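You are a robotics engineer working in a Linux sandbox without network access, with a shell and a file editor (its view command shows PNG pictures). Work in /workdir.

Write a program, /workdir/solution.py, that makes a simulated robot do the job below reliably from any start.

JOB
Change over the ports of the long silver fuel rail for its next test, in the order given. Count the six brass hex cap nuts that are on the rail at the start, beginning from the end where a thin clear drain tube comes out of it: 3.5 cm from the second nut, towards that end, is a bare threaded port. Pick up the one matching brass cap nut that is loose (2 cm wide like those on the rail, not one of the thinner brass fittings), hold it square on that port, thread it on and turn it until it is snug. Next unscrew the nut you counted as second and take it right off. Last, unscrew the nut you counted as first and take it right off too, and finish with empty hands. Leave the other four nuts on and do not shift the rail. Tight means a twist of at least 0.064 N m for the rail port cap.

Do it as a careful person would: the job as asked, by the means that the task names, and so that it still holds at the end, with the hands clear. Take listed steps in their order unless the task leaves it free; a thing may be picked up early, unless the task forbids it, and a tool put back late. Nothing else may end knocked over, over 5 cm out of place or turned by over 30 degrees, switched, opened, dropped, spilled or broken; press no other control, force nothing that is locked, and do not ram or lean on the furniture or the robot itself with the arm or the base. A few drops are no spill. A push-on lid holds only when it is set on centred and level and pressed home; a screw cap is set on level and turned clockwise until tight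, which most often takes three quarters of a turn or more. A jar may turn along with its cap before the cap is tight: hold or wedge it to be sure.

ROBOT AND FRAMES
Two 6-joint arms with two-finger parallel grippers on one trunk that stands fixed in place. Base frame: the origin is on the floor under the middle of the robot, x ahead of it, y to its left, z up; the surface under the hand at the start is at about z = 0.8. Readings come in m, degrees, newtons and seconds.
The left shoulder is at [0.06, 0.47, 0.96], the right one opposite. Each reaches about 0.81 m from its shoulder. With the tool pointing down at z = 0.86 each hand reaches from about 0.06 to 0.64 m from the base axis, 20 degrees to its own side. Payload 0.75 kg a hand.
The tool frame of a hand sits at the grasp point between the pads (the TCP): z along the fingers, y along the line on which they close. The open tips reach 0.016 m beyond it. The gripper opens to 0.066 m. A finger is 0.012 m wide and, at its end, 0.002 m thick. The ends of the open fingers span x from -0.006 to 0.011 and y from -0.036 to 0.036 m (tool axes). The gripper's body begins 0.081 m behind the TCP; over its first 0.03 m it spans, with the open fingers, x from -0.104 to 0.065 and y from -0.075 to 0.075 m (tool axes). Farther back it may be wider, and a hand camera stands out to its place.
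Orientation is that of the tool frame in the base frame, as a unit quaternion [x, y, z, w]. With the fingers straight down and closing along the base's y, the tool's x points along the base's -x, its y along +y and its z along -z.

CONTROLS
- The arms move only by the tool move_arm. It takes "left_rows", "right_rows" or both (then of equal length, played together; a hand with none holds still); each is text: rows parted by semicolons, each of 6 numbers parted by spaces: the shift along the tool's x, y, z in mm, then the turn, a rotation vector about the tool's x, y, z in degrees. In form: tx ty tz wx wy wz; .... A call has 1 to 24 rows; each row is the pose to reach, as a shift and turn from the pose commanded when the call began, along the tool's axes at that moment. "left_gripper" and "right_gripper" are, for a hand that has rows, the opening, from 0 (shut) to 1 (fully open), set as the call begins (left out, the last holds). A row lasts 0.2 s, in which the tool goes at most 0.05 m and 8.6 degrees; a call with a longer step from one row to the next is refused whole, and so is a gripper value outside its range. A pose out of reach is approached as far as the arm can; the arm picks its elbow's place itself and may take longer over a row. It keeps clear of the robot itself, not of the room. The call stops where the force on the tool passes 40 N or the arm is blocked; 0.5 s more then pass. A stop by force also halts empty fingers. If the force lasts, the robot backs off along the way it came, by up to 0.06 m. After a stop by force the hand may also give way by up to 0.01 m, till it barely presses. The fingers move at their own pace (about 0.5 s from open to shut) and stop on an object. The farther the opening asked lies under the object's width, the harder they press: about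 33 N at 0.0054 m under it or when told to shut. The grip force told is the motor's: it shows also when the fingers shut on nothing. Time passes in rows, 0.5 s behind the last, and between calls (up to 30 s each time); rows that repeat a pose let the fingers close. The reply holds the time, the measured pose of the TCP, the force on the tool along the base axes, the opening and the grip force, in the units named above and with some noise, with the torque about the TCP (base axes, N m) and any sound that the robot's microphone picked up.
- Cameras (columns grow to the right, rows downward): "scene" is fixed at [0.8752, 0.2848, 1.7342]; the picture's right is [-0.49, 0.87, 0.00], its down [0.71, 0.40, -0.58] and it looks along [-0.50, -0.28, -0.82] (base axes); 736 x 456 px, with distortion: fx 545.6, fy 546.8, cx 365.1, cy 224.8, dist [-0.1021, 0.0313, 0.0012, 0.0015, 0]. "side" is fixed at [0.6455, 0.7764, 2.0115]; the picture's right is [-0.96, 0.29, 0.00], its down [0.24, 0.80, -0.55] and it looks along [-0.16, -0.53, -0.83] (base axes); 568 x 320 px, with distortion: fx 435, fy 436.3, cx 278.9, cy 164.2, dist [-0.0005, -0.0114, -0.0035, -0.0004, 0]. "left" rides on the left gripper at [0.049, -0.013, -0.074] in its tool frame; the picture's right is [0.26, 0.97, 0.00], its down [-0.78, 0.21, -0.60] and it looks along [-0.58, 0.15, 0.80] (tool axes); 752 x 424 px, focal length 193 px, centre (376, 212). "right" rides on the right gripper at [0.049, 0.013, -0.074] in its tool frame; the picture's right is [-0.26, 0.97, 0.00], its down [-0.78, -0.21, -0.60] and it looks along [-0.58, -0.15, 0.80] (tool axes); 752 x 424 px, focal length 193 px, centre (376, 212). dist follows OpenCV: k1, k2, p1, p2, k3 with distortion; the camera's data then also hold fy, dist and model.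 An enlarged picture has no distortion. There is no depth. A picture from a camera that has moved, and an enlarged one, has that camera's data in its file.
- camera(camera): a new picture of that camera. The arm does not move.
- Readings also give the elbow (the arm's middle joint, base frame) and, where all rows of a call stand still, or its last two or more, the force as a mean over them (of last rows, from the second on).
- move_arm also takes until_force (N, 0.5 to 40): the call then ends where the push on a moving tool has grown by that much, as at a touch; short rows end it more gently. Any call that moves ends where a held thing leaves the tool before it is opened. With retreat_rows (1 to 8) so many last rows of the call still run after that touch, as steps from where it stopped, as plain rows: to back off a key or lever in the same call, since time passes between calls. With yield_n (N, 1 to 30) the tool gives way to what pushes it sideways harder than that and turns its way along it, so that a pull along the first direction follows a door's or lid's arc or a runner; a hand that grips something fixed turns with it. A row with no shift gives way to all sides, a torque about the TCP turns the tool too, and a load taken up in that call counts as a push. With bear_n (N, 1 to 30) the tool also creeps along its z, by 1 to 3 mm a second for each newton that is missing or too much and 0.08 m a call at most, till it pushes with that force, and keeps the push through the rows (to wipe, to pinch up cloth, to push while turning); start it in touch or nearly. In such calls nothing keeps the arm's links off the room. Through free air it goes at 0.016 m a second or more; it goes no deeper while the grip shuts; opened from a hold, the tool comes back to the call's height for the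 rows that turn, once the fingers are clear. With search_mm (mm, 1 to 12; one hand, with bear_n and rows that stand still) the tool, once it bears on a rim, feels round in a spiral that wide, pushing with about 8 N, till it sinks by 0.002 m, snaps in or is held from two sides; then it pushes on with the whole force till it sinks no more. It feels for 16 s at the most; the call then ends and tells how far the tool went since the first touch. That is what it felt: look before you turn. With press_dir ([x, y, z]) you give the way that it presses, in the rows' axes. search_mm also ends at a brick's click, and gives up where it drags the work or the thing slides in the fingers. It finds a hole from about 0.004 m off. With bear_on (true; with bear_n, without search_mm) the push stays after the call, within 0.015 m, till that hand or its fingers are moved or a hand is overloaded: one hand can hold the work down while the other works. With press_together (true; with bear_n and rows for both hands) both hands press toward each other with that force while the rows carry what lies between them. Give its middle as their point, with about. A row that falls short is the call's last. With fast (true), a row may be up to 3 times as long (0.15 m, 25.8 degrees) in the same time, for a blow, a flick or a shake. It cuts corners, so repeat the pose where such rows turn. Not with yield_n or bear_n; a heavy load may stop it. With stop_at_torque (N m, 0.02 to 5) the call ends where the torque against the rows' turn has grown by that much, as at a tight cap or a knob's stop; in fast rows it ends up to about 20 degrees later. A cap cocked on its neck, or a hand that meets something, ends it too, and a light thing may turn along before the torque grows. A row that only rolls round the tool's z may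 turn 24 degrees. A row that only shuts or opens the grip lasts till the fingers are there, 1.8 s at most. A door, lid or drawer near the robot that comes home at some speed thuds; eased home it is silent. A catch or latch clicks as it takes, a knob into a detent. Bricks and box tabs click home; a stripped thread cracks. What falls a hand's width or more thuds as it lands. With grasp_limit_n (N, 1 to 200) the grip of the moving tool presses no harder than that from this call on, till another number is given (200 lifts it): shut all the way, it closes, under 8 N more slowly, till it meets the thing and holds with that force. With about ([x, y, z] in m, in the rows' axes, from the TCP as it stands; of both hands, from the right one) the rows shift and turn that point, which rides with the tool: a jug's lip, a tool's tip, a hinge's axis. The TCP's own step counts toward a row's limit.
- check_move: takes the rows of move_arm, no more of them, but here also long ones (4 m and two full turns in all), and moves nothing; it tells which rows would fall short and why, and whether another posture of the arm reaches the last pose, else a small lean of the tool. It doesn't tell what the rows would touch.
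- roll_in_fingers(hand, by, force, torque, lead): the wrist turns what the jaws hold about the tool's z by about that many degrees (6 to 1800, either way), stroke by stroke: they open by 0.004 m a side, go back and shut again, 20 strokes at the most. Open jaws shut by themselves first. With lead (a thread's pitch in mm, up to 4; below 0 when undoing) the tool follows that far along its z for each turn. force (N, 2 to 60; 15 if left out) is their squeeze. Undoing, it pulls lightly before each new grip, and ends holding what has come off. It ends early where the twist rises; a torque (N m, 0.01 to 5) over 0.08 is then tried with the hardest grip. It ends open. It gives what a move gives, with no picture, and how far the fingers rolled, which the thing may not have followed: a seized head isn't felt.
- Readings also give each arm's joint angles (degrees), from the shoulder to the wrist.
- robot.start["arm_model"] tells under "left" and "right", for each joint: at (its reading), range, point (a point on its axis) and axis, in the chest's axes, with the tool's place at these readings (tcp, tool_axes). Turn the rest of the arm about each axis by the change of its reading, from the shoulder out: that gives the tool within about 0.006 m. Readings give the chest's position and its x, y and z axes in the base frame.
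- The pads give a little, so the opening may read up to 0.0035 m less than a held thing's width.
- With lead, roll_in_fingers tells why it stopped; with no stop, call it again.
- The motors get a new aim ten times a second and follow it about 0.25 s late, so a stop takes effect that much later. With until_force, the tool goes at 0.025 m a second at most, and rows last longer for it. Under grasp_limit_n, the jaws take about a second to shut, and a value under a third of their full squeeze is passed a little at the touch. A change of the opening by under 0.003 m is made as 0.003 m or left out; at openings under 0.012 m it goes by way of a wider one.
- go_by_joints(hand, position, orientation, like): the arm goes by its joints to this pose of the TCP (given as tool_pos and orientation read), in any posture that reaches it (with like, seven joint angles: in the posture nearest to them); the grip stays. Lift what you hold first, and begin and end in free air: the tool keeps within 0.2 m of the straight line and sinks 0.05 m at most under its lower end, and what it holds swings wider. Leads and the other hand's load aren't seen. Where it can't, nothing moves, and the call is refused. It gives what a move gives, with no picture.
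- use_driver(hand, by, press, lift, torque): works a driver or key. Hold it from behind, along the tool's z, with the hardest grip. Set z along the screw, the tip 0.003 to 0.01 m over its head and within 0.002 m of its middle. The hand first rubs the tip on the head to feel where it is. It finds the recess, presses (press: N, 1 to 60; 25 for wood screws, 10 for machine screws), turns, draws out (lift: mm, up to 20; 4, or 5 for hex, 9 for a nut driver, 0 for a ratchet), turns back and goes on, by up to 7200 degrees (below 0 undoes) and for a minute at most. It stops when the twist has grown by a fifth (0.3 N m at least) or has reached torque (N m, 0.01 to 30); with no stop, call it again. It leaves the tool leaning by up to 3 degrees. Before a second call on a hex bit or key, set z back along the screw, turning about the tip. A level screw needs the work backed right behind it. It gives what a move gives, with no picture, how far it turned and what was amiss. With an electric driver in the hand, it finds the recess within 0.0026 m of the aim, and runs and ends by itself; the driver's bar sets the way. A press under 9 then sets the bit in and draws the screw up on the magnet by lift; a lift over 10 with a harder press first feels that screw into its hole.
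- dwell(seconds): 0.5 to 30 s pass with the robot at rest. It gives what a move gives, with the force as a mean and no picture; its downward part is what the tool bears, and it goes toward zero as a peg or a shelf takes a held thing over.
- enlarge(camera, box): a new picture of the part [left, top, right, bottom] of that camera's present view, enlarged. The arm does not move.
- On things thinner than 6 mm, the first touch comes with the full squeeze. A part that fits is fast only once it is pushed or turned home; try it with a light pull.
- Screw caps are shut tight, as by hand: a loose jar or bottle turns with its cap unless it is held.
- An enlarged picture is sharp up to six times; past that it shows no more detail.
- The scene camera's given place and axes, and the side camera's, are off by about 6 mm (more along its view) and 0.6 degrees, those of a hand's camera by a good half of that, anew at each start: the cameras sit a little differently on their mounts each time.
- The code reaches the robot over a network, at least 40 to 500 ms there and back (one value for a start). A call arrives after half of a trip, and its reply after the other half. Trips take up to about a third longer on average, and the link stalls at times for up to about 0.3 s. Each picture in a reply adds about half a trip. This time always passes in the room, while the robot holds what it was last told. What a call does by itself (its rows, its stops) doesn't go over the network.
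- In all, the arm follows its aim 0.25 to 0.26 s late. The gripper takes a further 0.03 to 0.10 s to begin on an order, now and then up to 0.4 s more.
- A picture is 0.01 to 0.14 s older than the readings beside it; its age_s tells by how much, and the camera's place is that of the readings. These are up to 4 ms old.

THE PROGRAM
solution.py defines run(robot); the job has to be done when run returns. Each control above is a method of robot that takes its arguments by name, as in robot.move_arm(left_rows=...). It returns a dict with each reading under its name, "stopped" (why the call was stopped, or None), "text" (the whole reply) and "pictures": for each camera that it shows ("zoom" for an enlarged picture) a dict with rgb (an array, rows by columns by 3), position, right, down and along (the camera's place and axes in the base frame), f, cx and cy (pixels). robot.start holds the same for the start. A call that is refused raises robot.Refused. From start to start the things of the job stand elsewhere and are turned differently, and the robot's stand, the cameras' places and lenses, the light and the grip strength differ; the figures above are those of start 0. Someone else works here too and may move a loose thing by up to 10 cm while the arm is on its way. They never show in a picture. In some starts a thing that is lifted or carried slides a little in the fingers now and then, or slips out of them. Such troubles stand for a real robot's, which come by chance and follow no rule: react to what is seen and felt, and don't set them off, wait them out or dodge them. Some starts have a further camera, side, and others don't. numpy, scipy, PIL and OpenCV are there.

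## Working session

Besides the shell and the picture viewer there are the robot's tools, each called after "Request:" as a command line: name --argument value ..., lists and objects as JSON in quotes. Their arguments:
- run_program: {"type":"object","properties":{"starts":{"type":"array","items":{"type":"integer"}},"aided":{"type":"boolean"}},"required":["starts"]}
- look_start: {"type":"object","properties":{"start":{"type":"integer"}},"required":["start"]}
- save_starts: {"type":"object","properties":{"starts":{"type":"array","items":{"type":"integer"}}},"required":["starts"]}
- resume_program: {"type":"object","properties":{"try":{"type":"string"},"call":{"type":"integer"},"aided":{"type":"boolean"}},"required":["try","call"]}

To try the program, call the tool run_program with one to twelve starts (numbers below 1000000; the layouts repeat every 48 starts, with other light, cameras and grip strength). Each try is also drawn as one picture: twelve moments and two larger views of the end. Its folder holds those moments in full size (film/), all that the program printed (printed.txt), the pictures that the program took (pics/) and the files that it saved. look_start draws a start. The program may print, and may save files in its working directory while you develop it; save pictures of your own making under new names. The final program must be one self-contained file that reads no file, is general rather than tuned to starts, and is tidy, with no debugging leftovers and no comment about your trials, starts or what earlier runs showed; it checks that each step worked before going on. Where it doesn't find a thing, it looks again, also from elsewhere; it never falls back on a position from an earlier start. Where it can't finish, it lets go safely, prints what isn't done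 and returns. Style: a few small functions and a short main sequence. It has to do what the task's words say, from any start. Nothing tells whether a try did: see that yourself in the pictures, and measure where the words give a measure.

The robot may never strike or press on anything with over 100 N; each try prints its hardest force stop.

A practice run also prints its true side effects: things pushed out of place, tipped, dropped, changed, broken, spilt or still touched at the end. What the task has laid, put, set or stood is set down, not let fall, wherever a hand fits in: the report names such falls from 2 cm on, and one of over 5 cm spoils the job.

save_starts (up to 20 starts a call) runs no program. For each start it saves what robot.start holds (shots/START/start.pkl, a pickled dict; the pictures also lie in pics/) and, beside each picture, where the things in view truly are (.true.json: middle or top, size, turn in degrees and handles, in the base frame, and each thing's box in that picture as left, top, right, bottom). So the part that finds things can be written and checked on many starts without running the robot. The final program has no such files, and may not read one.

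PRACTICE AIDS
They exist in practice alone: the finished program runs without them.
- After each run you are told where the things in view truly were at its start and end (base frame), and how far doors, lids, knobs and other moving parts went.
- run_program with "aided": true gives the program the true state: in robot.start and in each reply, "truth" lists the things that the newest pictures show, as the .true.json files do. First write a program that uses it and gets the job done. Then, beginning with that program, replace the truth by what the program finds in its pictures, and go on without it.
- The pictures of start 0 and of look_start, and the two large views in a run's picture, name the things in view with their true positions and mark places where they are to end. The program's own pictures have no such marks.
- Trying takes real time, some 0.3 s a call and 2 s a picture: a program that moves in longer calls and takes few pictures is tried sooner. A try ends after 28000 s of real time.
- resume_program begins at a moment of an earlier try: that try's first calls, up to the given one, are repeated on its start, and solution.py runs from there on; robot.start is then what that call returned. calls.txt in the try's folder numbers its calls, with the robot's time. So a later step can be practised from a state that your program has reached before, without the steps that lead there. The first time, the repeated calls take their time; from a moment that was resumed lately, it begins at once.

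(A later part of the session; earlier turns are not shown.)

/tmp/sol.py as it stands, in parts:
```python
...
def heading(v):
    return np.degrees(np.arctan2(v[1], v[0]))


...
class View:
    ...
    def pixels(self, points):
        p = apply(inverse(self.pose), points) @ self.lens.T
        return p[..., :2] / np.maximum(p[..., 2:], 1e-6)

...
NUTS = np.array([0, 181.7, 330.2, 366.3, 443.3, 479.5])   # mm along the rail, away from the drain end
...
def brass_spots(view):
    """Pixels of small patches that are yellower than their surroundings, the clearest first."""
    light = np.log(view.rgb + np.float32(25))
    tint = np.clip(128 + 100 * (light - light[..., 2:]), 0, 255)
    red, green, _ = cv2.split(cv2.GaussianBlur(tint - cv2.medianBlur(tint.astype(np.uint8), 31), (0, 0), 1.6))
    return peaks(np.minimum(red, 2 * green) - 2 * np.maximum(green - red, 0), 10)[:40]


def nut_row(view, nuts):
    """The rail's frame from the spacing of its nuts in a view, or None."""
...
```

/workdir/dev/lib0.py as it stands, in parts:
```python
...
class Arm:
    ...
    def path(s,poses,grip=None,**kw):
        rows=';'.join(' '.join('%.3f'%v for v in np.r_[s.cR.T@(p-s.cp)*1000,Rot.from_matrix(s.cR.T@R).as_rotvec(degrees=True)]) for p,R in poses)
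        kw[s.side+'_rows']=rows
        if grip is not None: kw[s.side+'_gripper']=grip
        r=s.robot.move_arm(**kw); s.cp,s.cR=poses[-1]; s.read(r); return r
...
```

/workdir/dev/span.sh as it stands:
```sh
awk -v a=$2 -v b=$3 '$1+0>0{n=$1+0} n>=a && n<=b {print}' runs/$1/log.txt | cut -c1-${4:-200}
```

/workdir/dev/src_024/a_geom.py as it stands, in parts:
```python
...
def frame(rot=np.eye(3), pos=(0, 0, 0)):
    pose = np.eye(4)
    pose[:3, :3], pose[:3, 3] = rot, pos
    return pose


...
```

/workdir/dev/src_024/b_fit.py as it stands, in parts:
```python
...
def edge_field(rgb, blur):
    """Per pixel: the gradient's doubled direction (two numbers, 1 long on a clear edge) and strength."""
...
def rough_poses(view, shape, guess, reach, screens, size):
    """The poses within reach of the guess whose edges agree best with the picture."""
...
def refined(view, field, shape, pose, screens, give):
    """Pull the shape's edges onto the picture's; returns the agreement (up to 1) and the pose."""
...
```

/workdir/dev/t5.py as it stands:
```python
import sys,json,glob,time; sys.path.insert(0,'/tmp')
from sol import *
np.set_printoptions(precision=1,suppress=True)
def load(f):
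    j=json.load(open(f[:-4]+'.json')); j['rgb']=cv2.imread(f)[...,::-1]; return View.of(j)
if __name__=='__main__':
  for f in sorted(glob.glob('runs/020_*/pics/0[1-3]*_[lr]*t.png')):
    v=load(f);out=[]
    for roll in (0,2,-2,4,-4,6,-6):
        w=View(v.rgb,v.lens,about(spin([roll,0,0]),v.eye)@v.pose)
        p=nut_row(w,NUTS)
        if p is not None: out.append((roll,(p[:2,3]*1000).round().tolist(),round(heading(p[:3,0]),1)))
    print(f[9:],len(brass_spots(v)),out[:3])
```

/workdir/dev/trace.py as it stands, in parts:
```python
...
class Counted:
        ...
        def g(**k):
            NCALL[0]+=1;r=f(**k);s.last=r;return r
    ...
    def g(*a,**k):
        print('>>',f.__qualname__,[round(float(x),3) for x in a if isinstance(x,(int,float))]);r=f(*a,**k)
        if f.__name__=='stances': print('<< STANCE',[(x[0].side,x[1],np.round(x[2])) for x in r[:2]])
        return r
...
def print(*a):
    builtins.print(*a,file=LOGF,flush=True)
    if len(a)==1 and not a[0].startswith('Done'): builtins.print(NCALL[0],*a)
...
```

Request:
run_program --starts '[96,97,98,99,100,101,102,103,104,113,123,124]'

```text
start 96: the program ran to its end; ended at 550 s after 438 calls; force stops 0; side effects: none; picture: runs/026_start96/film.png
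truly, at the start (base frame, m): fuel rail assembly middle [0.505, 0.061, 0.844], turned 2.0 degrees; rail port cap middle [0.35, -0.05, 0.811], turned -90.0 degrees; rail port cap middle [0.594, -0.09, 0.879], turned 2.0 degrees; holder drain tube middle [0.529, 0.029, 0.845]; rail port cap middle [0.592, -0.054, 0.879], turned 2.0 degrees; rail port cap middle [0.597, -0.167, 0.879], turned 2.0 degrees; rail port cap middle [0.579, 0.276, 0.879], turned 2.0 degrees; rail port cap middle [0.598, -0.203, 0.879], turned 2.0 degrees; rail port cap middle [0.586, 0.094, 0.879], turned 2.0 degrees
truly, at the end (base frame, m): fuel rail assembly middle [0.505, 0.061, 0.844], turned 2.0 degrees; rail port cap middle [0.445, 0.349, 0.811], turned 45.0 degrees; socket latch button middle [0.65, -0.565, 0.883], slid to -0.0 (shut 0.0, open 0.004); rail port cap middle [0.45, 0.208, 0.811], turned -33.0 degrees; rail port cap middle [0.598, -0.203, 0.879], turned 2.0 degrees; crocodile clip middle [0.685, 0.477, 0.804], turned -90.0 degrees; clip jaw lever middle [0.685, 0.49, 0.804], turned to -0.0 degrees (shut 0.0, open 26.0); test key middle [0.658, -0.689, 0.863], slid to -0.0 (shut 0.0, open 0.002); rail port cap middle [0.597, -0.167, 0.879], turned 2.0 degrees; two-clip lead middle [0.705, 0.377, 0.802]; clip jaw lever middle [0.72, 0.496, 0.804], turned to -0.0 degrees (shut 0.0, open 26.0); two-clip lead middle [0.711, 0.375, 0.803]; rail port cap middle [0.585, 0.128, 0.879], turned -89.0 degrees; crocodile clip middle [0.726, 0.487, 0.804], turned -90.0 degrees
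truly, parts that move: clip jaw lever turns from 0 (shut) to 26 (open) degrees: -0 at the start, -0 to -0 on the way, -0 at the end; clip jaw lever turns from 0 (shut) to 26 (open) degrees: -0 at the start, -0 to -0 on the way, -0 at the end; socket latch button slides from 0 (shut) to 4 (open) mm: -0 at the start, -0 to -0 on the way, -0 at the end; test key slides from 0 (shut) to 2 (open) mm: -0 at the start, -0 to -0 on the way, -0 at the end; clip jaw lever turns from 0 (shut) to 26 (open) degrees: -0 at the start, -0 to -0 on the way, -0 at the end
191 The cap nut came tight after 735 degrees.
REAL 1290 s

start 97: the program ran to its end; ended at 538 s after 322 calls; force stops 0; side effects: none; picture: runs/026_start97/film.png
truly, at the start (base frame, m): fuel rail assembly middle [0.513, 0.096, 0.844], turned 177.0 degrees; rail port cap middle [0.421, -0.112, 0.879], turned 177.0 degrees; rail port cap middle [0.436, 0.218, 0.879], turned 177.0 degrees; rail port cap middle [0.429, 0.07, 0.879], turned 177.0 degrees; rail port cap middle [0.438, 0.254, 0.879], turned 177.0 degrees; rail drain tube middle [0.243, -0.202, 0.838]; rail port cap middle [0.442, 0.331, 0.879], turned 177.0 degrees; holder drain tube middle [0.492, 0.13, 0.845]; rail port cap middle [0.35, 0.0, 0.811], turned -90.0 degrees; rail port cap middle [0.444, 0.367, 0.879], turned 177.0 degrees
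truly, at the end (base frame, m): fuel rail assembly middle [0.513, 0.096, 0.844], turned 177.0 degrees; rail port cap middle [0.444, 0.367, 0.879], turned 177.0 degrees; rail port cap middle [0.442, 0.331, 0.879], turned 177.0 degrees; rail port cap middle [0.438, 0.254, 0.879], turned 177.0 degrees; rail port cap middle [0.436, 0.218, 0.879], turned 177.0 degrees; socket latch button middle [0.65, -0.515, 0.883], slid to -0.0 (shut 0.0, open 0.004); rail drain tube middle [0.243, -0.202, 0.838]; test key middle [0.658, -0.639, 0.863], slid to -0.0 (shut 0.0, open 0.002); rail port cap middle [0.343, 0.132, 0.811], turned -138.0 degrees; crocodile clip middle [0.685, 0.527, 0.804], turned -90.0 degrees; holder drain tube middle [0.492, 0.13, 0.845]; rail port cap middle [0.527, -0.169, 0.811], turned -144.0 degrees; clip jaw lever middle [0.685, 0.54, 0.804], turned to -0.0 degrees (shut 0.0, open 26.0); power key middle [0.658, -0.694, 0.863], slid to -0.0 (shut 0.0, open 0.002); two-clip lead middle [0.705, 0.427, 0.802]; two-clip lead middle [0.711, 0.425, 0.803]
truly, parts that move: clip jaw lever turns from 0 (shut) to 26 (open) degrees: -0 at the start, -0 to -0 on the way, -0 at the end; clip jaw lever turns from 0 (shut) to 26 (open) degrees: -0 at the start, -0 to -0 on the way, -0 at the end; socket latch button slides from 0 (shut) to 4 (open) mm: -0 at the start, -0 to -0 on the way, -0 at the end; test key slides from 0 (shut) to 2 (open) mm: -0 at the start, -0 to -0 on the way, -0 at the end; clip jaw lever turns from 0 (shut) to 26 (open) degrees: -0 at the start, -0 to -0 on the way, -0 at the end; power key slides from 0 (shut) to 2 (open) mm: -0 at the start, -0 to -0 on the way, -0 at the end; ohm key slides from 0 (shut) to 2 (open) mm: -0 at the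 start, -0 to -0 on the way, -0 at the end
128 The cap nut came tight after 736 degrees.
REAL 1619 s

start 98: the program ran to its end; ended at 542 s after 364 calls; force stops 0; side effects: none; picture: runs/026_start98/film.png
truly, at the start (base frame, m): fuel rail assembly middle [0.553, 0.197, 0.844], turned 180.0 degrees; rail port cap middle [0.471, -0.015, 0.879], turned 180.0 degrees; rail drain tube middle [0.31, -0.121, 0.795]; rail port cap middle [0.4, 0.0, 0.811], turned -90.0 degrees; rail port cap middle [0.471, 0.167, 0.879], turned 180.0 degrees; rail port cap middle [0.47, 0.315, 0.879], turned 180.0 degrees; rail port cap middle [0.47, 0.351, 0.879], turned 180.0 degrees; holder drain tube middle [0.53, 0.23, 0.845]; rail port cap middle [0.47, 0.428, 0.879], turned 180.0 degrees; rail port cap middle [0.47, 0.464, 0.879], turned 180.0 degrees
truly, at the end (base frame, m): fuel rail assembly middle [0.553, 0.197, 0.844], turned 180.0 degrees; rail port cap middle [0.47, 0.464, 0.879], turned 180.0 degrees; rail port cap middle [0.47, 0.428, 0.879], turned 180.0 degrees; rail port cap middle [0.47, 0.351, 0.879], turned 180.0 degrees; rail port cap middle [0.47, 0.315, 0.879], turned 180.0 degrees; rail port cap middle [0.596, 0.367, 0.811], turned 142.0 degrees; holder drain tube middle [0.53, 0.23, 0.845]; socket latch button middle [0.7, -0.515, 0.883], slid to -0.0 (shut 0.0, open 0.004); rail port cap middle [0.471, 0.133, 0.879], turned -81.0 degrees; rail drain tube middle [0.31, -0.121, 0.795]; test key middle [0.708, -0.639, 0.863], slid to -0.0 (shut 0.0, open 0.002)
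truly, parts that move: socket latch button slides from 0 (shut) to 4 (open) mm: -0 at the start, -0 to -0 on the way, -0 at the end; test key slides from 0 (shut) to 2 (open) mm: -0 at the start, -0 to -0 on the way, -0 at the end; clip jaw lever turns from 0 (shut) to 26 (open) degrees: -0 at the start, -0 to -0 on the way, -0 at the end
134 The cap nut came tight after 720 degrees.
REAL 1203 s

start 99: the program ran to its end; ended at 428 s after 312 calls; force stops 0; side effects: none; picture: runs/026_start99/film.png
truly, at the start (base frame, m): fuel rail assembly middle [0.477, 0.047, 0.844], turned -179.0 degrees; rail port cap middle [0.391, 0.163, 0.879], turned -179.0 degrees; rail port cap middle [0.401, -0.167, 0.879], turned -179.0 degrees; rail port cap middle [0.39, 0.199, 0.879], turned -179.0 degrees; rail port cap middle [0.396, 0.014, 0.879], turned -179.0 degrees; rail port cap middle [0.388, 0.276, 0.879], turned -179.0 degrees; holder drain tube middle [0.454, 0.079, 0.845]; rail port cap middle [0.386, 0.312, 0.879], turned -179.0 degrees; rail port cap middle [0.3, 0.0, 0.811], turned -90.0 degrees; rail drain tube middle [0.239, -0.3, 0.838]; small centring ring middle [0.684, 0.121, 0.807], turned -90.0 degrees; large centring ring middle [0.683, 0.018, 0.807], turned -90.0 degrees; drilled centring ring middle [0.689, -0.095, 0.807], turned -90.0 degrees; two-clip lead housing middle [0.651, 0.316, 0.808], turned -179.0 degrees
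truly, at the end (base frame, m): fuel rail assembly middle [0.477, 0.047, 0.844], turned -179.0 degrees; rail port cap middle [0.386, 0.312, 0.879], turned -179.0 degrees; rail port cap middle [0.388, 0.276, 0.879], turned -179.0 degrees; rail drain tube middle [0.239, -0.3, 0.838]; socket latch button middle [0.6, -0.515, 0.883], slid to -0.0 (shut 0.0, open 0.004); rail port cap middle [0.39, 0.199, 0.879], turned -179.0 degrees; rail port cap middle [0.391, 0.163, 0.879], turned -179.0 degrees; test key middle [0.608, -0.639, 0.863], slid to -0.0 (shut 0.0, open 0.002); crocodile clip middle [0.635, 0.527, 0.804], turned -90.0 degrees; clip jaw lever middle [0.635, 0.54, 0.804], turned to -0.0 degrees (shut 0.0, open 26.0); power key middle [0.608, -0.694, 0.863], slid to -0.0 (shut 0.0, open 0.002); two-clip lead middle [0.655, 0.427, 0.802]; two-clip lead middle [0.661, 0.425, 0.803]; ohm key middle [0.657, -0.668, 0.863], slid to -0.0 (shut 0.0, open 0.002); clip jaw lever middle [0.67, 0.546, 0.804], turned to -0.0 degrees (shut 0.0, open 26.0); crocodile clip middle [0.676, 0.537, 0.804], turned -90.0 degrees
truly, parts that move: clip jaw lever turns from 0 (shut) to 26 (open) degrees: -0 at the start, -0 to -0 on the way, -0 at the end; clip jaw lever turns from 0 (shut) to 26 (open) degrees: -0 at the start, -0 to -0 on the way, -0 at the end; socket latch button slides from 0 (shut) to 4 (open) mm: -0 at the start, -0 to -0 on the way, -0 at the end; test key slides from 0 (shut) to 2 (open) mm: -0 at the start, -0 to -0 on the way, -0 at the end; power key slides from 0 (shut) to 2 (open) mm: -0 at the start, -0 to -0 on the way, -0 at the end; ohm key slides from 0 (shut) to 2 (open) mm: -0 at the start, -0 to -0 on the way, -0 at the end; clip jaw lever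 turns from 0 (shut) to 26 (open) degrees: -0 at the start, -0 to -0 on the way, -0 at the end
140 The cap nut came tight after 735 degrees.
REAL 1375 s

start 100: the program ran to its end; ended at 500 s after 388 calls; force stops 0; side effects: none; picture: runs/026_start100/film.png
truly, at the start (base frame, m): fuel rail assembly middle [0.522, 0.086, 0.844], turned 179.0 degrees; rail port cap middle [0.437, -0.125, 0.879], turned 179.0 degrees; rail port cap middle [0.441, 0.205, 0.879], turned 179.0 degrees; rail port cap middle [0.442, 0.242, 0.879], turned 179.0 degrees; rail port cap middle [0.439, 0.057, 0.879], turned 179.0 degrees; rail drain tube middle [0.263, -0.218, 0.835]; rail port cap middle [0.35, 0.0, 0.811], turned -90.0 degrees; rail port cap middle [0.443, 0.319, 0.879], turned 179.0 degrees; holder drain tube middle [0.5, 0.119, 0.845]; rail port cap middle [0.443, 0.355, 0.879], turned 179.0 degrees
truly, at the end (base frame, m): fuel rail assembly middle [0.522, 0.086, 0.844], turned 179.0 degrees; rail port cap middle [0.443, 0.355, 0.879], turned 179.0 degrees; rail port cap middle [0.443, 0.319, 0.879], turned 179.0 degrees; rail port cap middle [0.442, 0.242, 0.879], turned 179.0 degrees; rail port cap middle [0.441, 0.205, 0.879], turned 179.0 degrees; rail drain tube middle [0.263, -0.218, 0.835]; socket latch button middle [0.65, -0.515, 0.883], slid to -0.0 (shut 0.0, open 0.004); rail port cap middle [0.526, -0.225, 0.811], turned -150.0 degrees; test key middle [0.658, -0.639, 0.863], slid to -0.0 (shut 0.0, open 0.002); rail port cap middle [0.617, 0.251, 0.811], turned -106.0 degrees; crocodile clip middle [0.685, 0.527, 0.804], turned -90.0 degrees; clip jaw lever middle [0.685, 0.54, 0.804], turned to -0.0 degrees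 (shut 0.0, open 26.0); power key middle [0.658, -0.694, 0.863], slid to -0.0 (shut 0.0, open 0.002); holder drain tube middle [0.5, 0.119, 0.845]; two-clip lead middle [0.704, 0.427, 0.802]; two-clip lead middle [0.711, 0.425, 0.803]
truly, parts that move: clip jaw lever turns from 0 (shut) to 26 (open) degrees: -0 at the start, -0 to -0 on the way, -0 at the end; clip jaw lever turns from 0 (shut) to 26 (open) degrees: -0 at the start, -0 to -0 on the way, -0 at the end; socket latch button slides from 0 (shut) to 4 (open) mm: -0 at the start, -0 to -0 on the way, -0 at the end; test key slides from 0 (shut) to 2 (open) mm: -0 at the start, -0 to -0 on the way, -0 at the end; power key slides from 0 (shut) to 2 (open) mm: -0 at the start, -0 to -0 on the way, -0 at the end; ohm key slides from 0 (shut) to 2 (open) mm: -0 at the start, -0 to -0 on the way, -0 at the end; clip jaw lever turns from 0 (shut) to 26 (open) degrees: -0 at the start, -0 to -0 on the way, -0 at the end
191 The cap nut came tight after 738 degrees.
REAL 1468 s

start 101: the program ran to its end; ended at 435 s after 330 calls; force stops 0; side effects: none; picture: runs/026_start101/film.png
truly, at the start (base frame, m): fuel rail assembly middle [0.58, 0.213, 0.844], turned -180.0 degrees; rail port cap middle [0.496, 0.33, 0.879], turned -180.0 degrees; rail port cap middle [0.496, 0.366, 0.879], turned -180.0 degrees; rail port cap middle [0.495, 0.443, 0.879], turned -180.0 degrees; rail port cap middle [0.494, 0.48, 0.879], turned -180.0 degrees; rail port cap middle [0.498, 0.182, 0.879], turned -180.0 degrees; holder drain tube middle [0.557, 0.246, 0.845]; rail drain tube middle [0.334, -0.107, 0.808]; rail port cap middle [0.4, 0.0, 0.811], turned -90.0 degrees; rail port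 cap middle [0.5, 0.0, 0.879], turned -180.0 degrees; two-clip lead housing middle [0.751, 0.316, 0.808], turned -179.0 degrees; two-clip lead middle [0.754, 0.427, 0.802]; two-clip lead middle [0.761, 0.425, 0.803]; crocodile clip middle [0.735, 0.527, 0.804], turned -90.0 degrees; A15 lead housing middle [0.788, 0.322, 0.808], turned -180.0 degrees; clip jaw lever middle [0.735, 0.54, 0.804], turned to -0.0 degrees (shut 0.0, open 26.0)
truly, at the end (base frame, m): fuel rail assembly middle [0.58, 0.213, 0.844], turned -180.0 degrees; rail port cap middle [0.494, 0.48, 0.879], turned -180.0 degrees; rail port cap middle [0.495, 0.443, 0.879], turned -180.0 degrees; rail port cap middle [0.496, 0.366, 0.879], turned -180.0 degrees; rail port cap middle [0.496, 0.33, 0.879], turned -180.0 degrees; holder drain tube middle [0.557, 0.246, 0.845]; rail port cap middle [0.409, 0.182, 0.811], turned 115.0 degrees; rail port cap middle [0.498, 0.148, 0.879], turned -96.0 degrees; socket latch button middle [0.7, -0.515, 0.883], slid to -0.0 (shut 0.0, open 0.004); rail drain tube middle [0.334, -0.107, 0.808]; test key middle [0.708, -0.639, 0.863], slid to -0.0 (shut 0.0, open 0.002)
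truly, parts that move: clip jaw lever turns from 0 (shut) to 26 (open) degrees: -0 at the start, -0 to -0 on the way, -0 at the end; socket latch button slides from 0 (shut) to 4 (open) mm: -0 at the start, -0 to -0 on the way, -0 at the end; test key slides from 0 (shut) to 2 (open) mm: -0 at the start, -0 to -0 on the way, -0 at the end
127 The cap nut came tight after 735 degrees.
REAL 1003 s

start 102: the program ran to its end; ended at 562 s after 454 calls; force stops 0; side effects: none; picture: runs/026_start102/film.png
truly, at the start (base frame, m): fuel rail assembly middle [0.584, 0.054, 0.844], turned 178.0 degrees; rail port cap middle [0.496, -0.156, 0.879], turned 178.0 degrees; rail drain tube middle [0.327, -0.257, 0.805]; rail port cap middle [0.4, -0.05, 0.811], turned -90.0 degrees; rail port cap middle [0.501, 0.026, 0.879], turned 178.0 degrees; rail port cap middle [0.505, 0.174, 0.879], turned 178.0 degrees; rail port cap middle [0.506, 0.21, 0.879], turned 178.0 degrees; rail port cap middle [0.508, 0.287, 0.879], turned 178.0 degrees; holder drain tube middle [0.562, 0.087, 0.845]; rail port cap middle [0.509, 0.324, 0.879], turned 178.0 degrees
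truly, at the end (base frame, m): fuel rail assembly middle [0.584, 0.054, 0.844], turned 178.0 degrees; rail port cap middle [0.509, 0.324, 0.879], turned 178.0 degrees; rail port cap middle [0.508, 0.287, 0.879], turned 178.0 degrees; rail drain tube middle [0.327, -0.257, 0.805]; rail port cap middle [0.506, 0.21, 0.879], turned 178.0 degrees; rail port cap middle [0.505, 0.174, 0.879], turned 178.0 degrees; rail port cap middle [0.574, -0.258, 0.811], turned -160.0 degrees; socket latch button middle [0.7, -0.565, 0.883], slid to -0.0 (shut 0.0, open 0.004); rail port cap middle [0.415, 0.114, 0.811], turned 167.0 degrees
truly, parts that move: socket latch button slides from 0 (shut) to 4 (open) mm: -0 at the start, -0 to -0 on the way, -0 at the end; clip jaw lever turns from 0 (shut) to 26 (open) degrees: -0 at the start, -0 to -0 on the way, -0 at the end
231 The cap nut came tight after 758 degrees.
REAL 1250 s

start 103: the program ran to its end; ended at 443 s after 327 calls; force stops 0; side effects: none; picture: runs/026_start103/film.png
truly, at the start (base frame, m): fuel rail assembly middle [0.506, 0.139, 0.844], turned 179.0 degrees; rail port cap middle [0.424, -0.073, 0.879], turned 179.0 degrees; rail port cap middle [0.424, 0.257, 0.879], turned 179.0 degrees; rail port cap middle [0.424, 0.293, 0.879], turned 179.0 degrees; rail drain tube middle [0.251, -0.172, 0.837]; rail port cap middle [0.424, 0.109, 0.879], turned 179.0 degrees; rail port cap middle [0.423, 0.37, 0.879], turned 179.0 degrees; rail port cap middle [0.35, 0.0, 0.811], turned -90.0 degrees; holder drain tube middle [0.484, 0.172, 0.845]; rail port cap middle [0.423, 0.406, 0.879], turned 179.0 degrees
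truly, at the end (base frame, m): fuel rail assembly middle [0.506, 0.139, 0.844], turned 179.0 degrees; rail port cap middle [0.423, 0.406, 0.879], turned 179.0 degrees; rail port cap middle [0.423, 0.37, 0.879], turned 179.0 degrees; rail port cap middle [0.424, 0.293, 0.879], turned 179.0 degrees; rail port cap middle [0.424, 0.257, 0.879], turned 179.0 degrees; rail port cap middle [0.546, 0.32, 0.811], turned 141.0 degrees; socket latch button middle [0.65, -0.515, 0.883], slid to -0.0 (shut 0.0, open 0.004); rail drain tube middle [0.251, -0.172, 0.837]; holder drain tube middle [0.484, 0.172, 0.845]; rail port cap middle [0.5, -0.175, 0.811], turned -147.0 degrees; crocodile clip middle [0.685, 0.527, 0.804], turned -90.0 degrees; clip jaw lever middle [0.685, 0.54, 0.804], turned to -0.0 degrees (shut 0.0, open 26.0); two-clip lead middle [0.705, 0.427, 0.802]; rail port cap middle [0.424, 0.075, 0.879], turned -102.0 degrees; two-clip lead middle [0.711, 0.425, 0.803]; clip jaw lever middle [0.72, 0.546, 0.804], turned to -0.0 degrees (shut 0.0, open 26.0)
truly, parts that move: clip jaw lever turns from 0 (shut) to 26 (open) degrees: -0 at the start, -0 to -0 on the way, -0 at the end; clip jaw lever turns from 0 (shut) to 26 (open) degrees: -0 at the start, -0 to -0 on the way, -0 at the end; test key slides from 0 (shut) to 2 (open) mm: -0 at the start, -0 to -0 on the way, -0 at the end; power key slides from 0 (shut) to 2 (open) mm: -0 at the start, -0 to -0 on the way, -0 at the end; socket latch button slides from 0 (shut) to 4 (open) mm: -0 at the start, -0 to -0 on the way, -0 at the end; clip jaw lever turns from 0 (shut) to 26 (open) degrees: -0 at the start, -0 to -0 on the way, -0 at the end; ohm key slides from 0 (shut) to 2 (open) mm: -0 at the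 start, -0 to -0 on the way, -0 at the end
139 The cap nut came tight after 735 degrees.
REAL 1321 s

start 104: the program ran to its end; ended at 665 s after 429 calls; force stops 0; side effects: none; picture: runs/026_start104/film.png
truly, at the start (base frame, m): fuel rail assembly middle [0.47, -0.021, 0.844], turned 2.0 degrees; rail port cap middle [0.3, -0.15, 0.811], turned -90.0 degrees; holder drain tube middle [0.494, -0.053, 0.845]; rail port cap middle [0.558, -0.135, 0.879], turned 2.0 degrees; rail port cap middle [0.559, -0.172, 0.879], turned 2.0 degrees; rail port cap middle [0.563, -0.248, 0.879], turned 2.0 degrees; rail port cap middle [0.543, 0.194, 0.879], turned 2.0 degrees; rail port cap middle [0.565, -0.285, 0.879], turned 2.0 degrees; rail port cap middle [0.551, 0.013, 0.879], turned 2.0 degrees
truly, at the end (base frame, m): fuel rail assembly middle [0.47, -0.021, 0.844], turned 2.0 degrees; rail port cap middle [0.422, 0.356, 0.811], turned 39.0 degrees; rail port cap middle [0.565, -0.285, 0.879], turned 2.0 degrees; rail port cap middle [0.563, -0.248, 0.879], turned 2.0 degrees; socket latch button middle [0.6, -0.665, 0.883], slid to -0.0 (shut 0.0, open 0.004); clip jaw lever middle [0.635, 0.39, 0.804], turned to -0.0 degrees (shut 0.0, open 26.0); crocodile clip middle [0.635, 0.377, 0.804], turned -90.0 degrees; rail port cap middle [0.559, -0.172, 0.879], turned 2.0 degrees; clip jaw lever middle [0.67, 0.396, 0.804], turned to -0.0 degrees (shut 0.0, open 26.0); crocodile clip middle [0.676, 0.387, 0.804], turned -90.0 degrees; rail port cap middle [0.366, 0.126, 0.811], turned 3.0 degrees; wiring loom middle [0.7, 0.606, 0.818], turned -90.0 degrees; rail port cap middle [0.558, -0.135, 0.879], turned 2.0 degrees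; A15 big round plug middle [0.694, 0.364, 0.809], turned 5.0 degrees; two-clip lead middle [0.654, 0.277, 0.802]; two-clip lead middle [0.661, 0.275, 0.803]
truly, parts that move: clip jaw lever turns from 0 (shut) to 26 (open) degrees: -0 at the start, -0 to -0 on the way, -0 at the end; clip jaw lever turns from 0 (shut) to 26 (open) degrees: -0 at the start, -0 to -0 on the way, -0 at the end; socket latch button slides from 0 (shut) to 4 (open) mm: -0 at the start, -0 to -0 on the way, -0 at the end; clip jaw lever turns from 0 (shut) to 26 (open) degrees: -0 at the start, -0 to -0 on the way, -0 at the end
184 The cap nut came tight after 719 degrees.
REAL 1285 s

start 113: the program ran to its end; ended at 543 s after 425 calls; force stops 0; side effects: none; picture: runs/026_start113/film.png
truly, at the start (base frame, m): fuel rail assembly middle [0.513, -0.033, 0.844], turned 0.0 degrees; rail port cap middle [0.35, -0.1, 0.811], turned -90.0 degrees; rail port cap middle [0.593, 0.18, 0.879], turned 0.0 degrees; holder drain tube middle [0.536, -0.066, 0.845]; rail port cap middle [0.597, -0.15, 0.879], turned 0.0 degrees; rail port cap middle [0.597, -0.187, 0.879], turned 0.0 degrees; rail port cap middle [0.595, -0.002, 0.879], turned 0.0 degrees; rail port cap middle [0.598, -0.264, 0.879], turned 0.0 degrees; rail port cap middle [0.598, -0.3, 0.879], turned 0.0 degrees; two-clip lead housing middle [0.701, 0.216, 0.808], turned -179.0 degrees
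truly, at the end (base frame, m): fuel rail assembly middle [0.513, -0.033, 0.844], turned 0.0 degrees; rail port cap middle [0.598, -0.3, 0.879], turned 0.0 degrees; rail port cap middle [0.484, 0.25, 0.811], turned -30.0 degrees; rail port cap middle [0.598, -0.264, 0.879], turned 0.0 degrees; socket latch button middle [0.65, -0.615, 0.883], slid to -0.0 (shut 0.0, open 0.004); crocodile clip middle [0.685, 0.427, 0.804], turned -90.0 degrees; rail port cap middle [0.597, -0.187, 0.879], turned 0.0 degrees; rail port cap middle [0.431, 0.126, 0.811], turned -2.0 degrees; rail port cap middle [0.597, -0.15, 0.879], turned 0.0 degrees; crocodile clip middle [0.726, 0.437, 0.804], turned -90.0 degrees; test key middle [0.658, -0.739, 0.863], slid to -0.0 (shut 0.0, open 0.002); two-clip lead middle [0.704, 0.327, 0.802]
truly, parts that move: clip jaw lever turns from 0 (shut) to 26 (open) degrees: -0 at the start, -0 to -0 on the way, -0 at the end; clip jaw lever turns from 0 (shut) to 26 (open) degrees: -0 at the start, -0 to -0 on the way, -0 at the end; socket latch button slides from 0 (shut) to 4 (open) mm: -0 at the start, -0 to -0 on the way, -0 at the end; test key slides from 0 (shut) to 2 (open) mm: -0 at the start, -0 to -0 on the way, -0 at the end; clip jaw lever turns from 0 (shut) to 26 (open) degrees: -0 at the start, -0 to -0 on the way, -0 at the end
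184 The cap nut came tight after 733 degrees.
REAL 1276 s

start 123: the program ran to its end; ended at 525 s after 429 calls; force stops 0; side effects: none; picture: runs/026_start123/film.png
truly, at the start (base frame, m): fuel rail assembly middle [0.455, -0.056, 0.844], turned -1.0 degrees; rail port cap middle [0.3, -0.05, 0.811], turned -90.0 degrees; holder drain tube middle [0.477, -0.089, 0.845]; rail port cap middle [0.537, 0.156, 0.879], turned -1.0 degrees; rail port cap middle [0.537, -0.174, 0.879], turned -1.0 degrees; rail port cap middle [0.537, -0.21, 0.879], turned -1.0 degrees; rail port cap middle [0.537, -0.026, 0.879], turned -1.0 degrees; rail port cap middle [0.538, -0.287, 0.879], turned -1.0 degrees; rail port cap middle [0.538, -0.324, 0.879], turned -1.0 degrees
truly, at the end (base frame, m): fuel rail assembly middle [0.455, -0.056, 0.844], turned -1.0 degrees; rail port cap middle [0.398, 0.299, 0.811], turned 33.0 degrees; rail port cap middle [0.538, -0.324, 0.879], turned -1.0 degrees; rail port cap middle [0.538, -0.287, 0.879], turned -1.0 degrees; socket latch button middle [0.6, -0.565, 0.883], slid to -0.0 (shut 0.0, open 0.004); rail port cap middle [0.538, -0.211, 0.879], turned -1.0 degrees; test key middle [0.608, -0.689, 0.863], slid to -0.0 (shut 0.0, open 0.002); rail port cap middle [0.537, -0.174, 0.879], turned -1.0 degrees; two-clip lead middle [0.654, 0.377, 0.802]; two-clip lead middle [0.661, 0.375, 0.803]; A15 big round plug middle [0.694, 0.464, 0.809], turned 5.0 degrees; power key middle [0.608, -0.744, 0.863], slid to -0.0 (shut 0.0, open 0.002); rail port cap middle [0.362, 0.117, 0.811], turned 2.0 degrees; A15 unit injector lead middle [0.695, 0.372, 0.804]; two-clip lead housing middle [0.651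, 0.266, 0.808], turned -179.0 degrees; ohm key middle [0.657, -0.718, 0.863], slid to -0.0 (shut 0.0, open 0.002)
truly, parts that move: clip jaw lever turns from 0 (shut) to 26 (open) degrees: -0 at the start, -0 to -0 on the way, -0 at the end; clip jaw lever turns from 0 (shut) to 26 (open) degrees: -0 at the start, -0 to -0 on the way, -0 at the end; socket latch button slides from 0 (shut) to 4 (open) mm: -0 at the start, -0 to -0 on the way, -0 at the end; test key slides from 0 (shut) to 2 (open) mm: -0 at the start, -0 to -0 on the way, -0 at the end; power key slides from 0 (shut) to 2 (open) mm: -0 at the start, -0 to -0 on the way, -0 at the end; ohm key slides from 0 (shut) to 2 (open) mm: -0 at the start, -0 to -0 on the way, -0 at the end
210 The cap nut came tight after 720 degrees.
REAL 1233 s

start 124: the program ran to its end; ended at 95 s after 114 calls; force stops 0; side effects: none; picture: runs/026_start124/film.png
truly, at the start (base frame, m): fuel rail assembly middle [0.498, -0.061, 0.844], turned 0.0 degrees; rail port cap middle [0.35, -0.1, 0.811], turned -90.0 degrees; holder drain tube middle [0.521, -0.094, 0.845]; rail port cap middle [0.581, -0.179, 0.879], turned 0.0 degrees; rail port cap middle [0.581, -0.215, 0.879], turned 0.0 degrees; rail port cap middle [0.58, -0.03, 0.879], turned 0.0 degrees; rail port cap middle [0.582, -0.292, 0.879], turned 0.0 degrees; rail port cap middle [0.582, -0.328, 0.879], turned 0.0 degrees; rail port cap middle [0.579, 0.151, 0.879], turned 0.0 degrees
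truly, at the end (base frame, m): fuel rail assembly middle [0.498, -0.061, 0.844], turned 0.0 degrees; rail port cap middle [0.582, -0.328, 0.879], turned 0.0 degrees; rail port cap middle [0.582, -0.292, 0.879], turned 0.0 degrees; socket latch button middle [0.65, -0.615, 0.883], slid to -0.0 (shut 0.0, open 0.004); rail port cap middle [0.581, -0.215, 0.879], turned 0.0 degrees; rail port cap middle [0.581, -0.179, 0.879], turned 0.0 degrees; clip jaw lever middle [0.685, 0.44, 0.804], turned to -0.0 degrees (shut 0.0, open 26.0); crocodile clip middle [0.685, 0.427, 0.804], turned -90.0 degrees; rail port cap middle [0.579, 0.151, 0.879], turned 0.0 degrees; rail port cap middle [0.35, -0.1, 0.811], turned -90.0 degrees; clip jaw lever middle [0.72, 0.446, 0.804], turned to -0.0 degrees (shut 0.0, open 26.0); crocodile clip middle [0.726, 0.437, 0.804], turned -90.0 degrees; two-clip lead middle [0.704, 0.327, 0.802]
truly, parts that move: clip jaw lever turns from 0 (shut) to 26 (open) degrees: -0 at the start, -0 to -0 on the way, -0 at the end; clip jaw lever turns from 0 (shut) to 26 (open) degrees: -0 at the start, -0 to -0 on the way, -0 at the end; socket latch button slides from 0 (shut) to 4 (open) mm: -0 at the start, -0 to -0 on the way, -0 at the end; test key slides from 0 (shut) to 2 (open) mm: -0 at the start, -0 to -0 on the way, -0 at the end
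28 cap_port: no hand can bring the cap nut to the port
49 cap_port: no hand can bring the cap nut to the port
70 cap_port: no hand can bring the cap nut to the port
91 cap_port: no hand can bring the cap nut to the port
112 cap_port: no hand can bring the cap nut to the port
112 Not done: cap the bare port tightly, take off the second nut, take off the first nut, empty the hands (no hand can bring the cap nut to the port).
REAL 237 s
```

```bash
cd /workdir; sh dev/span.sh 026_start124 0 30 130; ls runs/026_start124/pics | head -30 | tr '\n' ' '; python3 - <<'E'
import cv2,numpy as np,glob
d='runs/026_start124/'
fs=[f for f in sorted(glob.glob(d+'pics/*.png')) if 'zoom' not in f][:8];print(fs)
E
```

```text
   2 l t3 [ 351.8  469.1 1041.9] az 0 strain [ 0.3 -0.4  0.3] F [14.8, -0.8, 5.4] Tz 0.05 w 66.1 0.0  
   3   fit Fingers 1.00 [ 348.5  466.1 1046.3] tilt [-1.7 -0.2] yaw 0.5 d [-3.3 -3.   4.4] 
   5 r t6 [ 351.7 -469.3 1042.1] az -0 strain [0.3 0.3 0.4] F [12.5, 1.1, 4.1] Tz -0.05 w 66.1 0.0  
   6   fit Fingers 0.99 [ 348.7 -470.4 1040.5] tilt [-1.4 -0. ] yaw -0.2 d [-3.  -1.1 -1.6] 
>> place_cap []
>> stances [146.7]
<< STANCE [('left', 50, array([-74., -14.])), ('left', 45, array([-68., -20.]))]
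>> find_cap []
   9   fit Nut 0.25 [ 390.9 -164.9  804. ] tilt [-0.2  0.1] yaw -13.6 d [-2.6 -0.6  4. ] 
  10   fit Nut 0.00 [ 317.5 -122.5  800. ] tilt [0. 0.] yaw 0.0 d [0. 0. 0.] 
  11   fit Nut 0.10 [ 650.1 -498.9  826.4] tilt [-0.1  0. ] yaw 23.3 d [12.1  4.2 26.4] 
  12   fit Nut 0.01 [ 339.8 -500.3  799.2] tilt [ 0. -0.] yaw 8.2 d [-0.7 -1.  -0.8] 
  13   fit Nut 0.14 [ 626.5 -526.2  821.7] tilt [-0.2  0.2] yaw 5.5 d [ 2.9 15.  21.7] 
  14   fit Nut 0.00 [ 689.2 -674.1  800. ] tilt [0. 0.] yaw 0.0 d [0. 0. 0.] 
  15   fit Nut 0.00 [ 650.4 -714.9  800. ] tilt [0. 0.] yaw 0.0 d [0. 0. 0.] 
  16   fit Nut 0.24 [ 591.2 -730.1  805.1] tilt [-0.3 -0.2] yaw 1.6 d [-1.7 -9.3  5.1] 
  18   fit Nut 0.13 [ 446.2 -492.8  786.1] tilt [-0.1 -2.1] yaw 27.5 d [-14.2  15.6 -13.9] 
  19   fit Nut 0.15 [ 333.  -488.6  798.9] tilt [-0. -2.] yaw 27.8 d [-5.  16.7 -1.1] 
  20   fit Nut 0.00 [701.7 710.  800. ] tilt [0. 0.] yaw 0.0 d [0. 0. 0.] 
  21   fit Nut 0.14 [ 317.3 1100.2  818.9] tilt [-0.   0.1] yaw -10.5 d [  3.9 -19.5  18.9] 
  22 l t17 [ 350.7  469.5 1041.8] az 0 strain [ 1.4 -0.8  0.4] F [7.3, -0.3, 0.9] Tz 0.04 w 66.1 0.0  
  23 l t19 [ 300.5   82.3 1054.5] az 0 strain [ 51.6 386.4 -12.3] F [-10.9, 19.1, -10.5] Tz -0.04 w 66.1 0.1  
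  25   fit Nut 0.18 [586.7 -73.6 801.6] tilt [0.1 0.2] yaw 2.2 d [-7.5 -0.7  1.6] 
  26   fit Nut 0.40 [623.4 152.2 789.3] tilt [ 0.3 -0.4] yaw -19.7 d [  5.8   3.7 -10.7] 
  27   fit Nut 0.21 [ 405.8 -126.4  807.8] tilt [0.1 0.3] yaw -20.0 d [-7.5  7.6  7.8] 
  28   fit Nut 0.65 [ 371.8 -110.7  801.9] tilt [-1.6 -0.8] yaw -17.8 d [ 2.3 -0.6  1.9] 
cap_port: no hand can bring the cap nut to the port
>> place_cap []
>> stances [146.7]
<< STANCE [('left', 50, array([-74., -14.])), ('left', 45, array([-68., -20.]))]
>> find_cap []
  29 l t25 [ 352.3  468.8 1042. ] az 0 strain [ -51.8 -386.5   12.5] F [14.1, -0.7, 6.3] Tz 0.02 w 66.1 0.1  
000_left.json 000_left.png 000_right.json 000_right.png 000_scene.json 000_scene.png 000_side.json 000_side.png 003_zoom.json 003_zoom.png 007_zoom.json 007_zoom.png 008_scene.json 008_scene.png 009_scene.json 009_scene.png 010_zoom.json 010_zoom.png 011_zoom.json 011_zoom.png 012_zoom.json 012_zoom.png 013_zoom.json 013_zoom.png 014_zoom.json 014_zoom.png 015_zoom.json 015_zoom.png 016_zoom.json 016_zoom.png ['runs/026_start124/pics/000_left.png', 'runs/026_start124/pics/000_right.png', 'runs/026_start124/pics/000_scene.png', 'runs/026_start124/pics/000_side.png', 'runs/026_start124/pics/008_scene.png', 'runs/026_start124/pics/009_scene.png', 'runs/026_start124/pics/019_side.png', 'runs/026_start124/pics/027_left.png']
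```

```bash
cd /workdir; cat src/[a-f]_*.py > /tmp/sol.py; cat > /tmp/t.py <<'E'
import sys; sys.path.insert(0,'dev')
from t5 import *
d='runs/026_start124/pics/';ims=[]
for f in ('009_scene','019_side','027_left'):
    v=load(d+f+'.png');im=v.rgb[...,::-1].copy()
    for p in brass_spots(v): cv2.circle(im,tuple(int(x) for x in p),8,(0,0,255),1)
    q=v.pixels([.35,-.1,.811]);cv2.rectangle(im,tuple((q-12).astype(int)),tuple((q+12).astype(int)),(0,255,0),1)
    r=nut_row(v,NUTS);print(f,None if r is None else (r[:3,3]*1000,heading(r[:3,0])))
    ims.append(cv2.resize(im,(900,int(900*im.shape[0]/im.shape[1]))))
cv2.imwrite('dev/m.png',np.vstack(ims))
E
python3 /tmp/t.py
```

```text
009_scene (array([554.5, 133.2, 800. ]), np.float64(-89.29678094279008))
019_side (array([579.7, 150.6, 800. ]), np.float64(-90.06982002492222))
027_left None
```

View /workdir/dev/m.png

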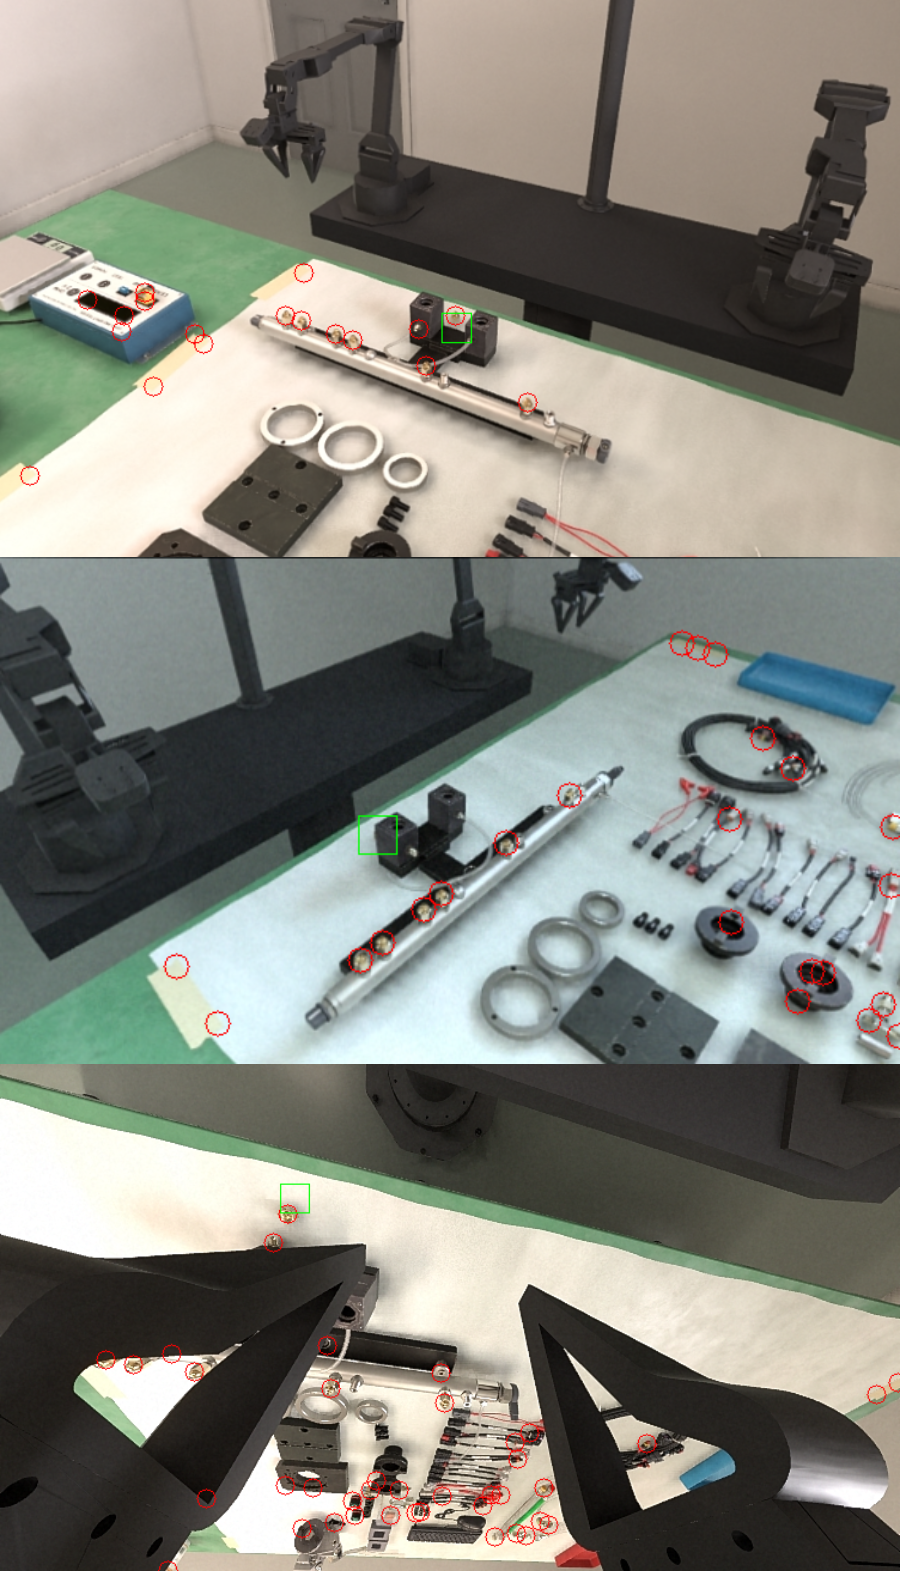

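```bash
cd /workdir; cat > /tmp/t.py <<'E'
import sys; sys.path.insert(0,'dev')
from t5 import *
d='runs/026_start124/pics/'
v=load(d+'011_zoom.png');g=frame(pos=[.3175,-.1225,.8])
field = edge_field(v.rgb, 1.0)
im=v.rgb[...,::-1].copy()
for pose in [g,*rough_poses(v,Nut,g,.012,(),.017)]:
    q,P=refined(v,field,Nut,pose,(),1);print(round(q,2),(P-g)[:3,3]*1000)
print(np.linalg.norm(v.eye-g[:3,3]))
cv2.imwrite('dev/m.png',im)
E
python3 /tmp/t.py
```

```text
0.63 [23.4 13.  18.4]
0.63 [24.2 13.5 19.1]
0.63 [24.1 13.4 19. ]
0.63 [24.3 13.6 19.2]
0.63 [23.9 13.3 18.8]
0.63 [23.7 13.2 18.7]
0.63 [23.7 13.2 18.6]
1.4244579986787955
```

View /workdir/dev/m.png

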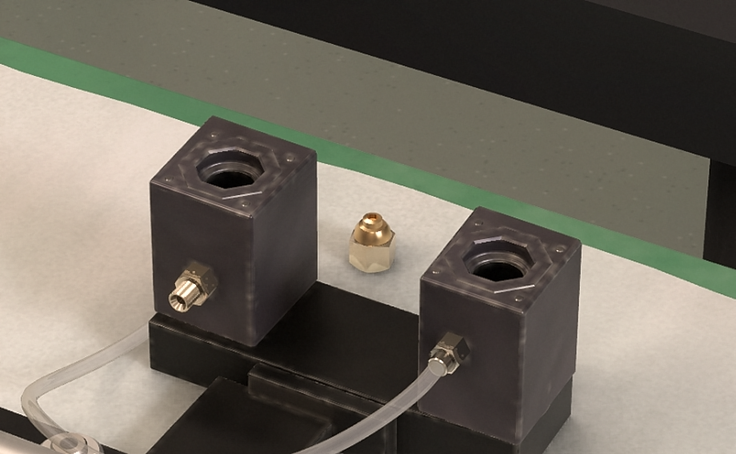

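```bash
cd /workdir; grep -n "2.5 \* reach" src/*.py; grep -n "def look_over\|def nearest" src/*.py; python3 dev/summ.py 026 | grep -E "==|ease_on|set_down|STOP" | awk '/==/{printf "\n%s",$2;next}{printf " | %s %s %s %s",$1,$5,$6,($1=="ease_on"?$9:"")}'
```

```text
src/b_fit.py:193:    return best_of([(0.0, guess)] + [f for f in fits if np.linalg.norm((f[1] - guess)[:3, 3]) < 2.5 * reach])

026_start100 | ease_on strain3.0 q>0.68 8 | set_down strain7.6 q>0.71  | set_down strain6.5 q>0.69 
026_start101 | ease_on strain0.8 q>0.54 7 | set_down strain8.5 q>0.73  | set_down strain6.4 q>0.76 
026_start102 | ease_on strain5.6 q>0.76 25 | set_down strain8.6 q>0.75  | set_down strain6.2 q>0.69 
026_start103 | ease_on strain3.6 q>0.57 10 | set_down strain6.7 q>0.70  | set_down strain8.7 q>0.60 
026_start104 | ease_on strain2.3 q>0.70 10 | set_down strain8.9 q>0.73  | set_down strain8.5 q>0.74 
026_start113 | ease_on strain3.2 q>0.68 13 | set_down strain8.5 q>0.74  | set_down strain6.6 q>0.82 
026_start123 | ease_on strain2.6 q>0.70 18 | set_down strain8.5 q>0.75  | set_down strain7.9 q>0.79 
026_start124
026_start96 | ease_on strain3.0 q>0.69 10 | set_down strain6.9 q>0.71  | set_down strain8.4 q>0.74 
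026_start97 | ease_on strain2.9 q>0.65 7 | set_down strain7.8 q>0.63  | set_down strain8.2 q>0.67 
026_start98 | ease_on strain2.7 q>0.66 8 | set_down strain7.4 q>0.66  | set_down strain6.8 q>0.75 
026_start99 | ease_on strain2.4 q>0.67 13 | set_down strain6.4 q>0.63  | set_down strain6.5 q>0.68 
```

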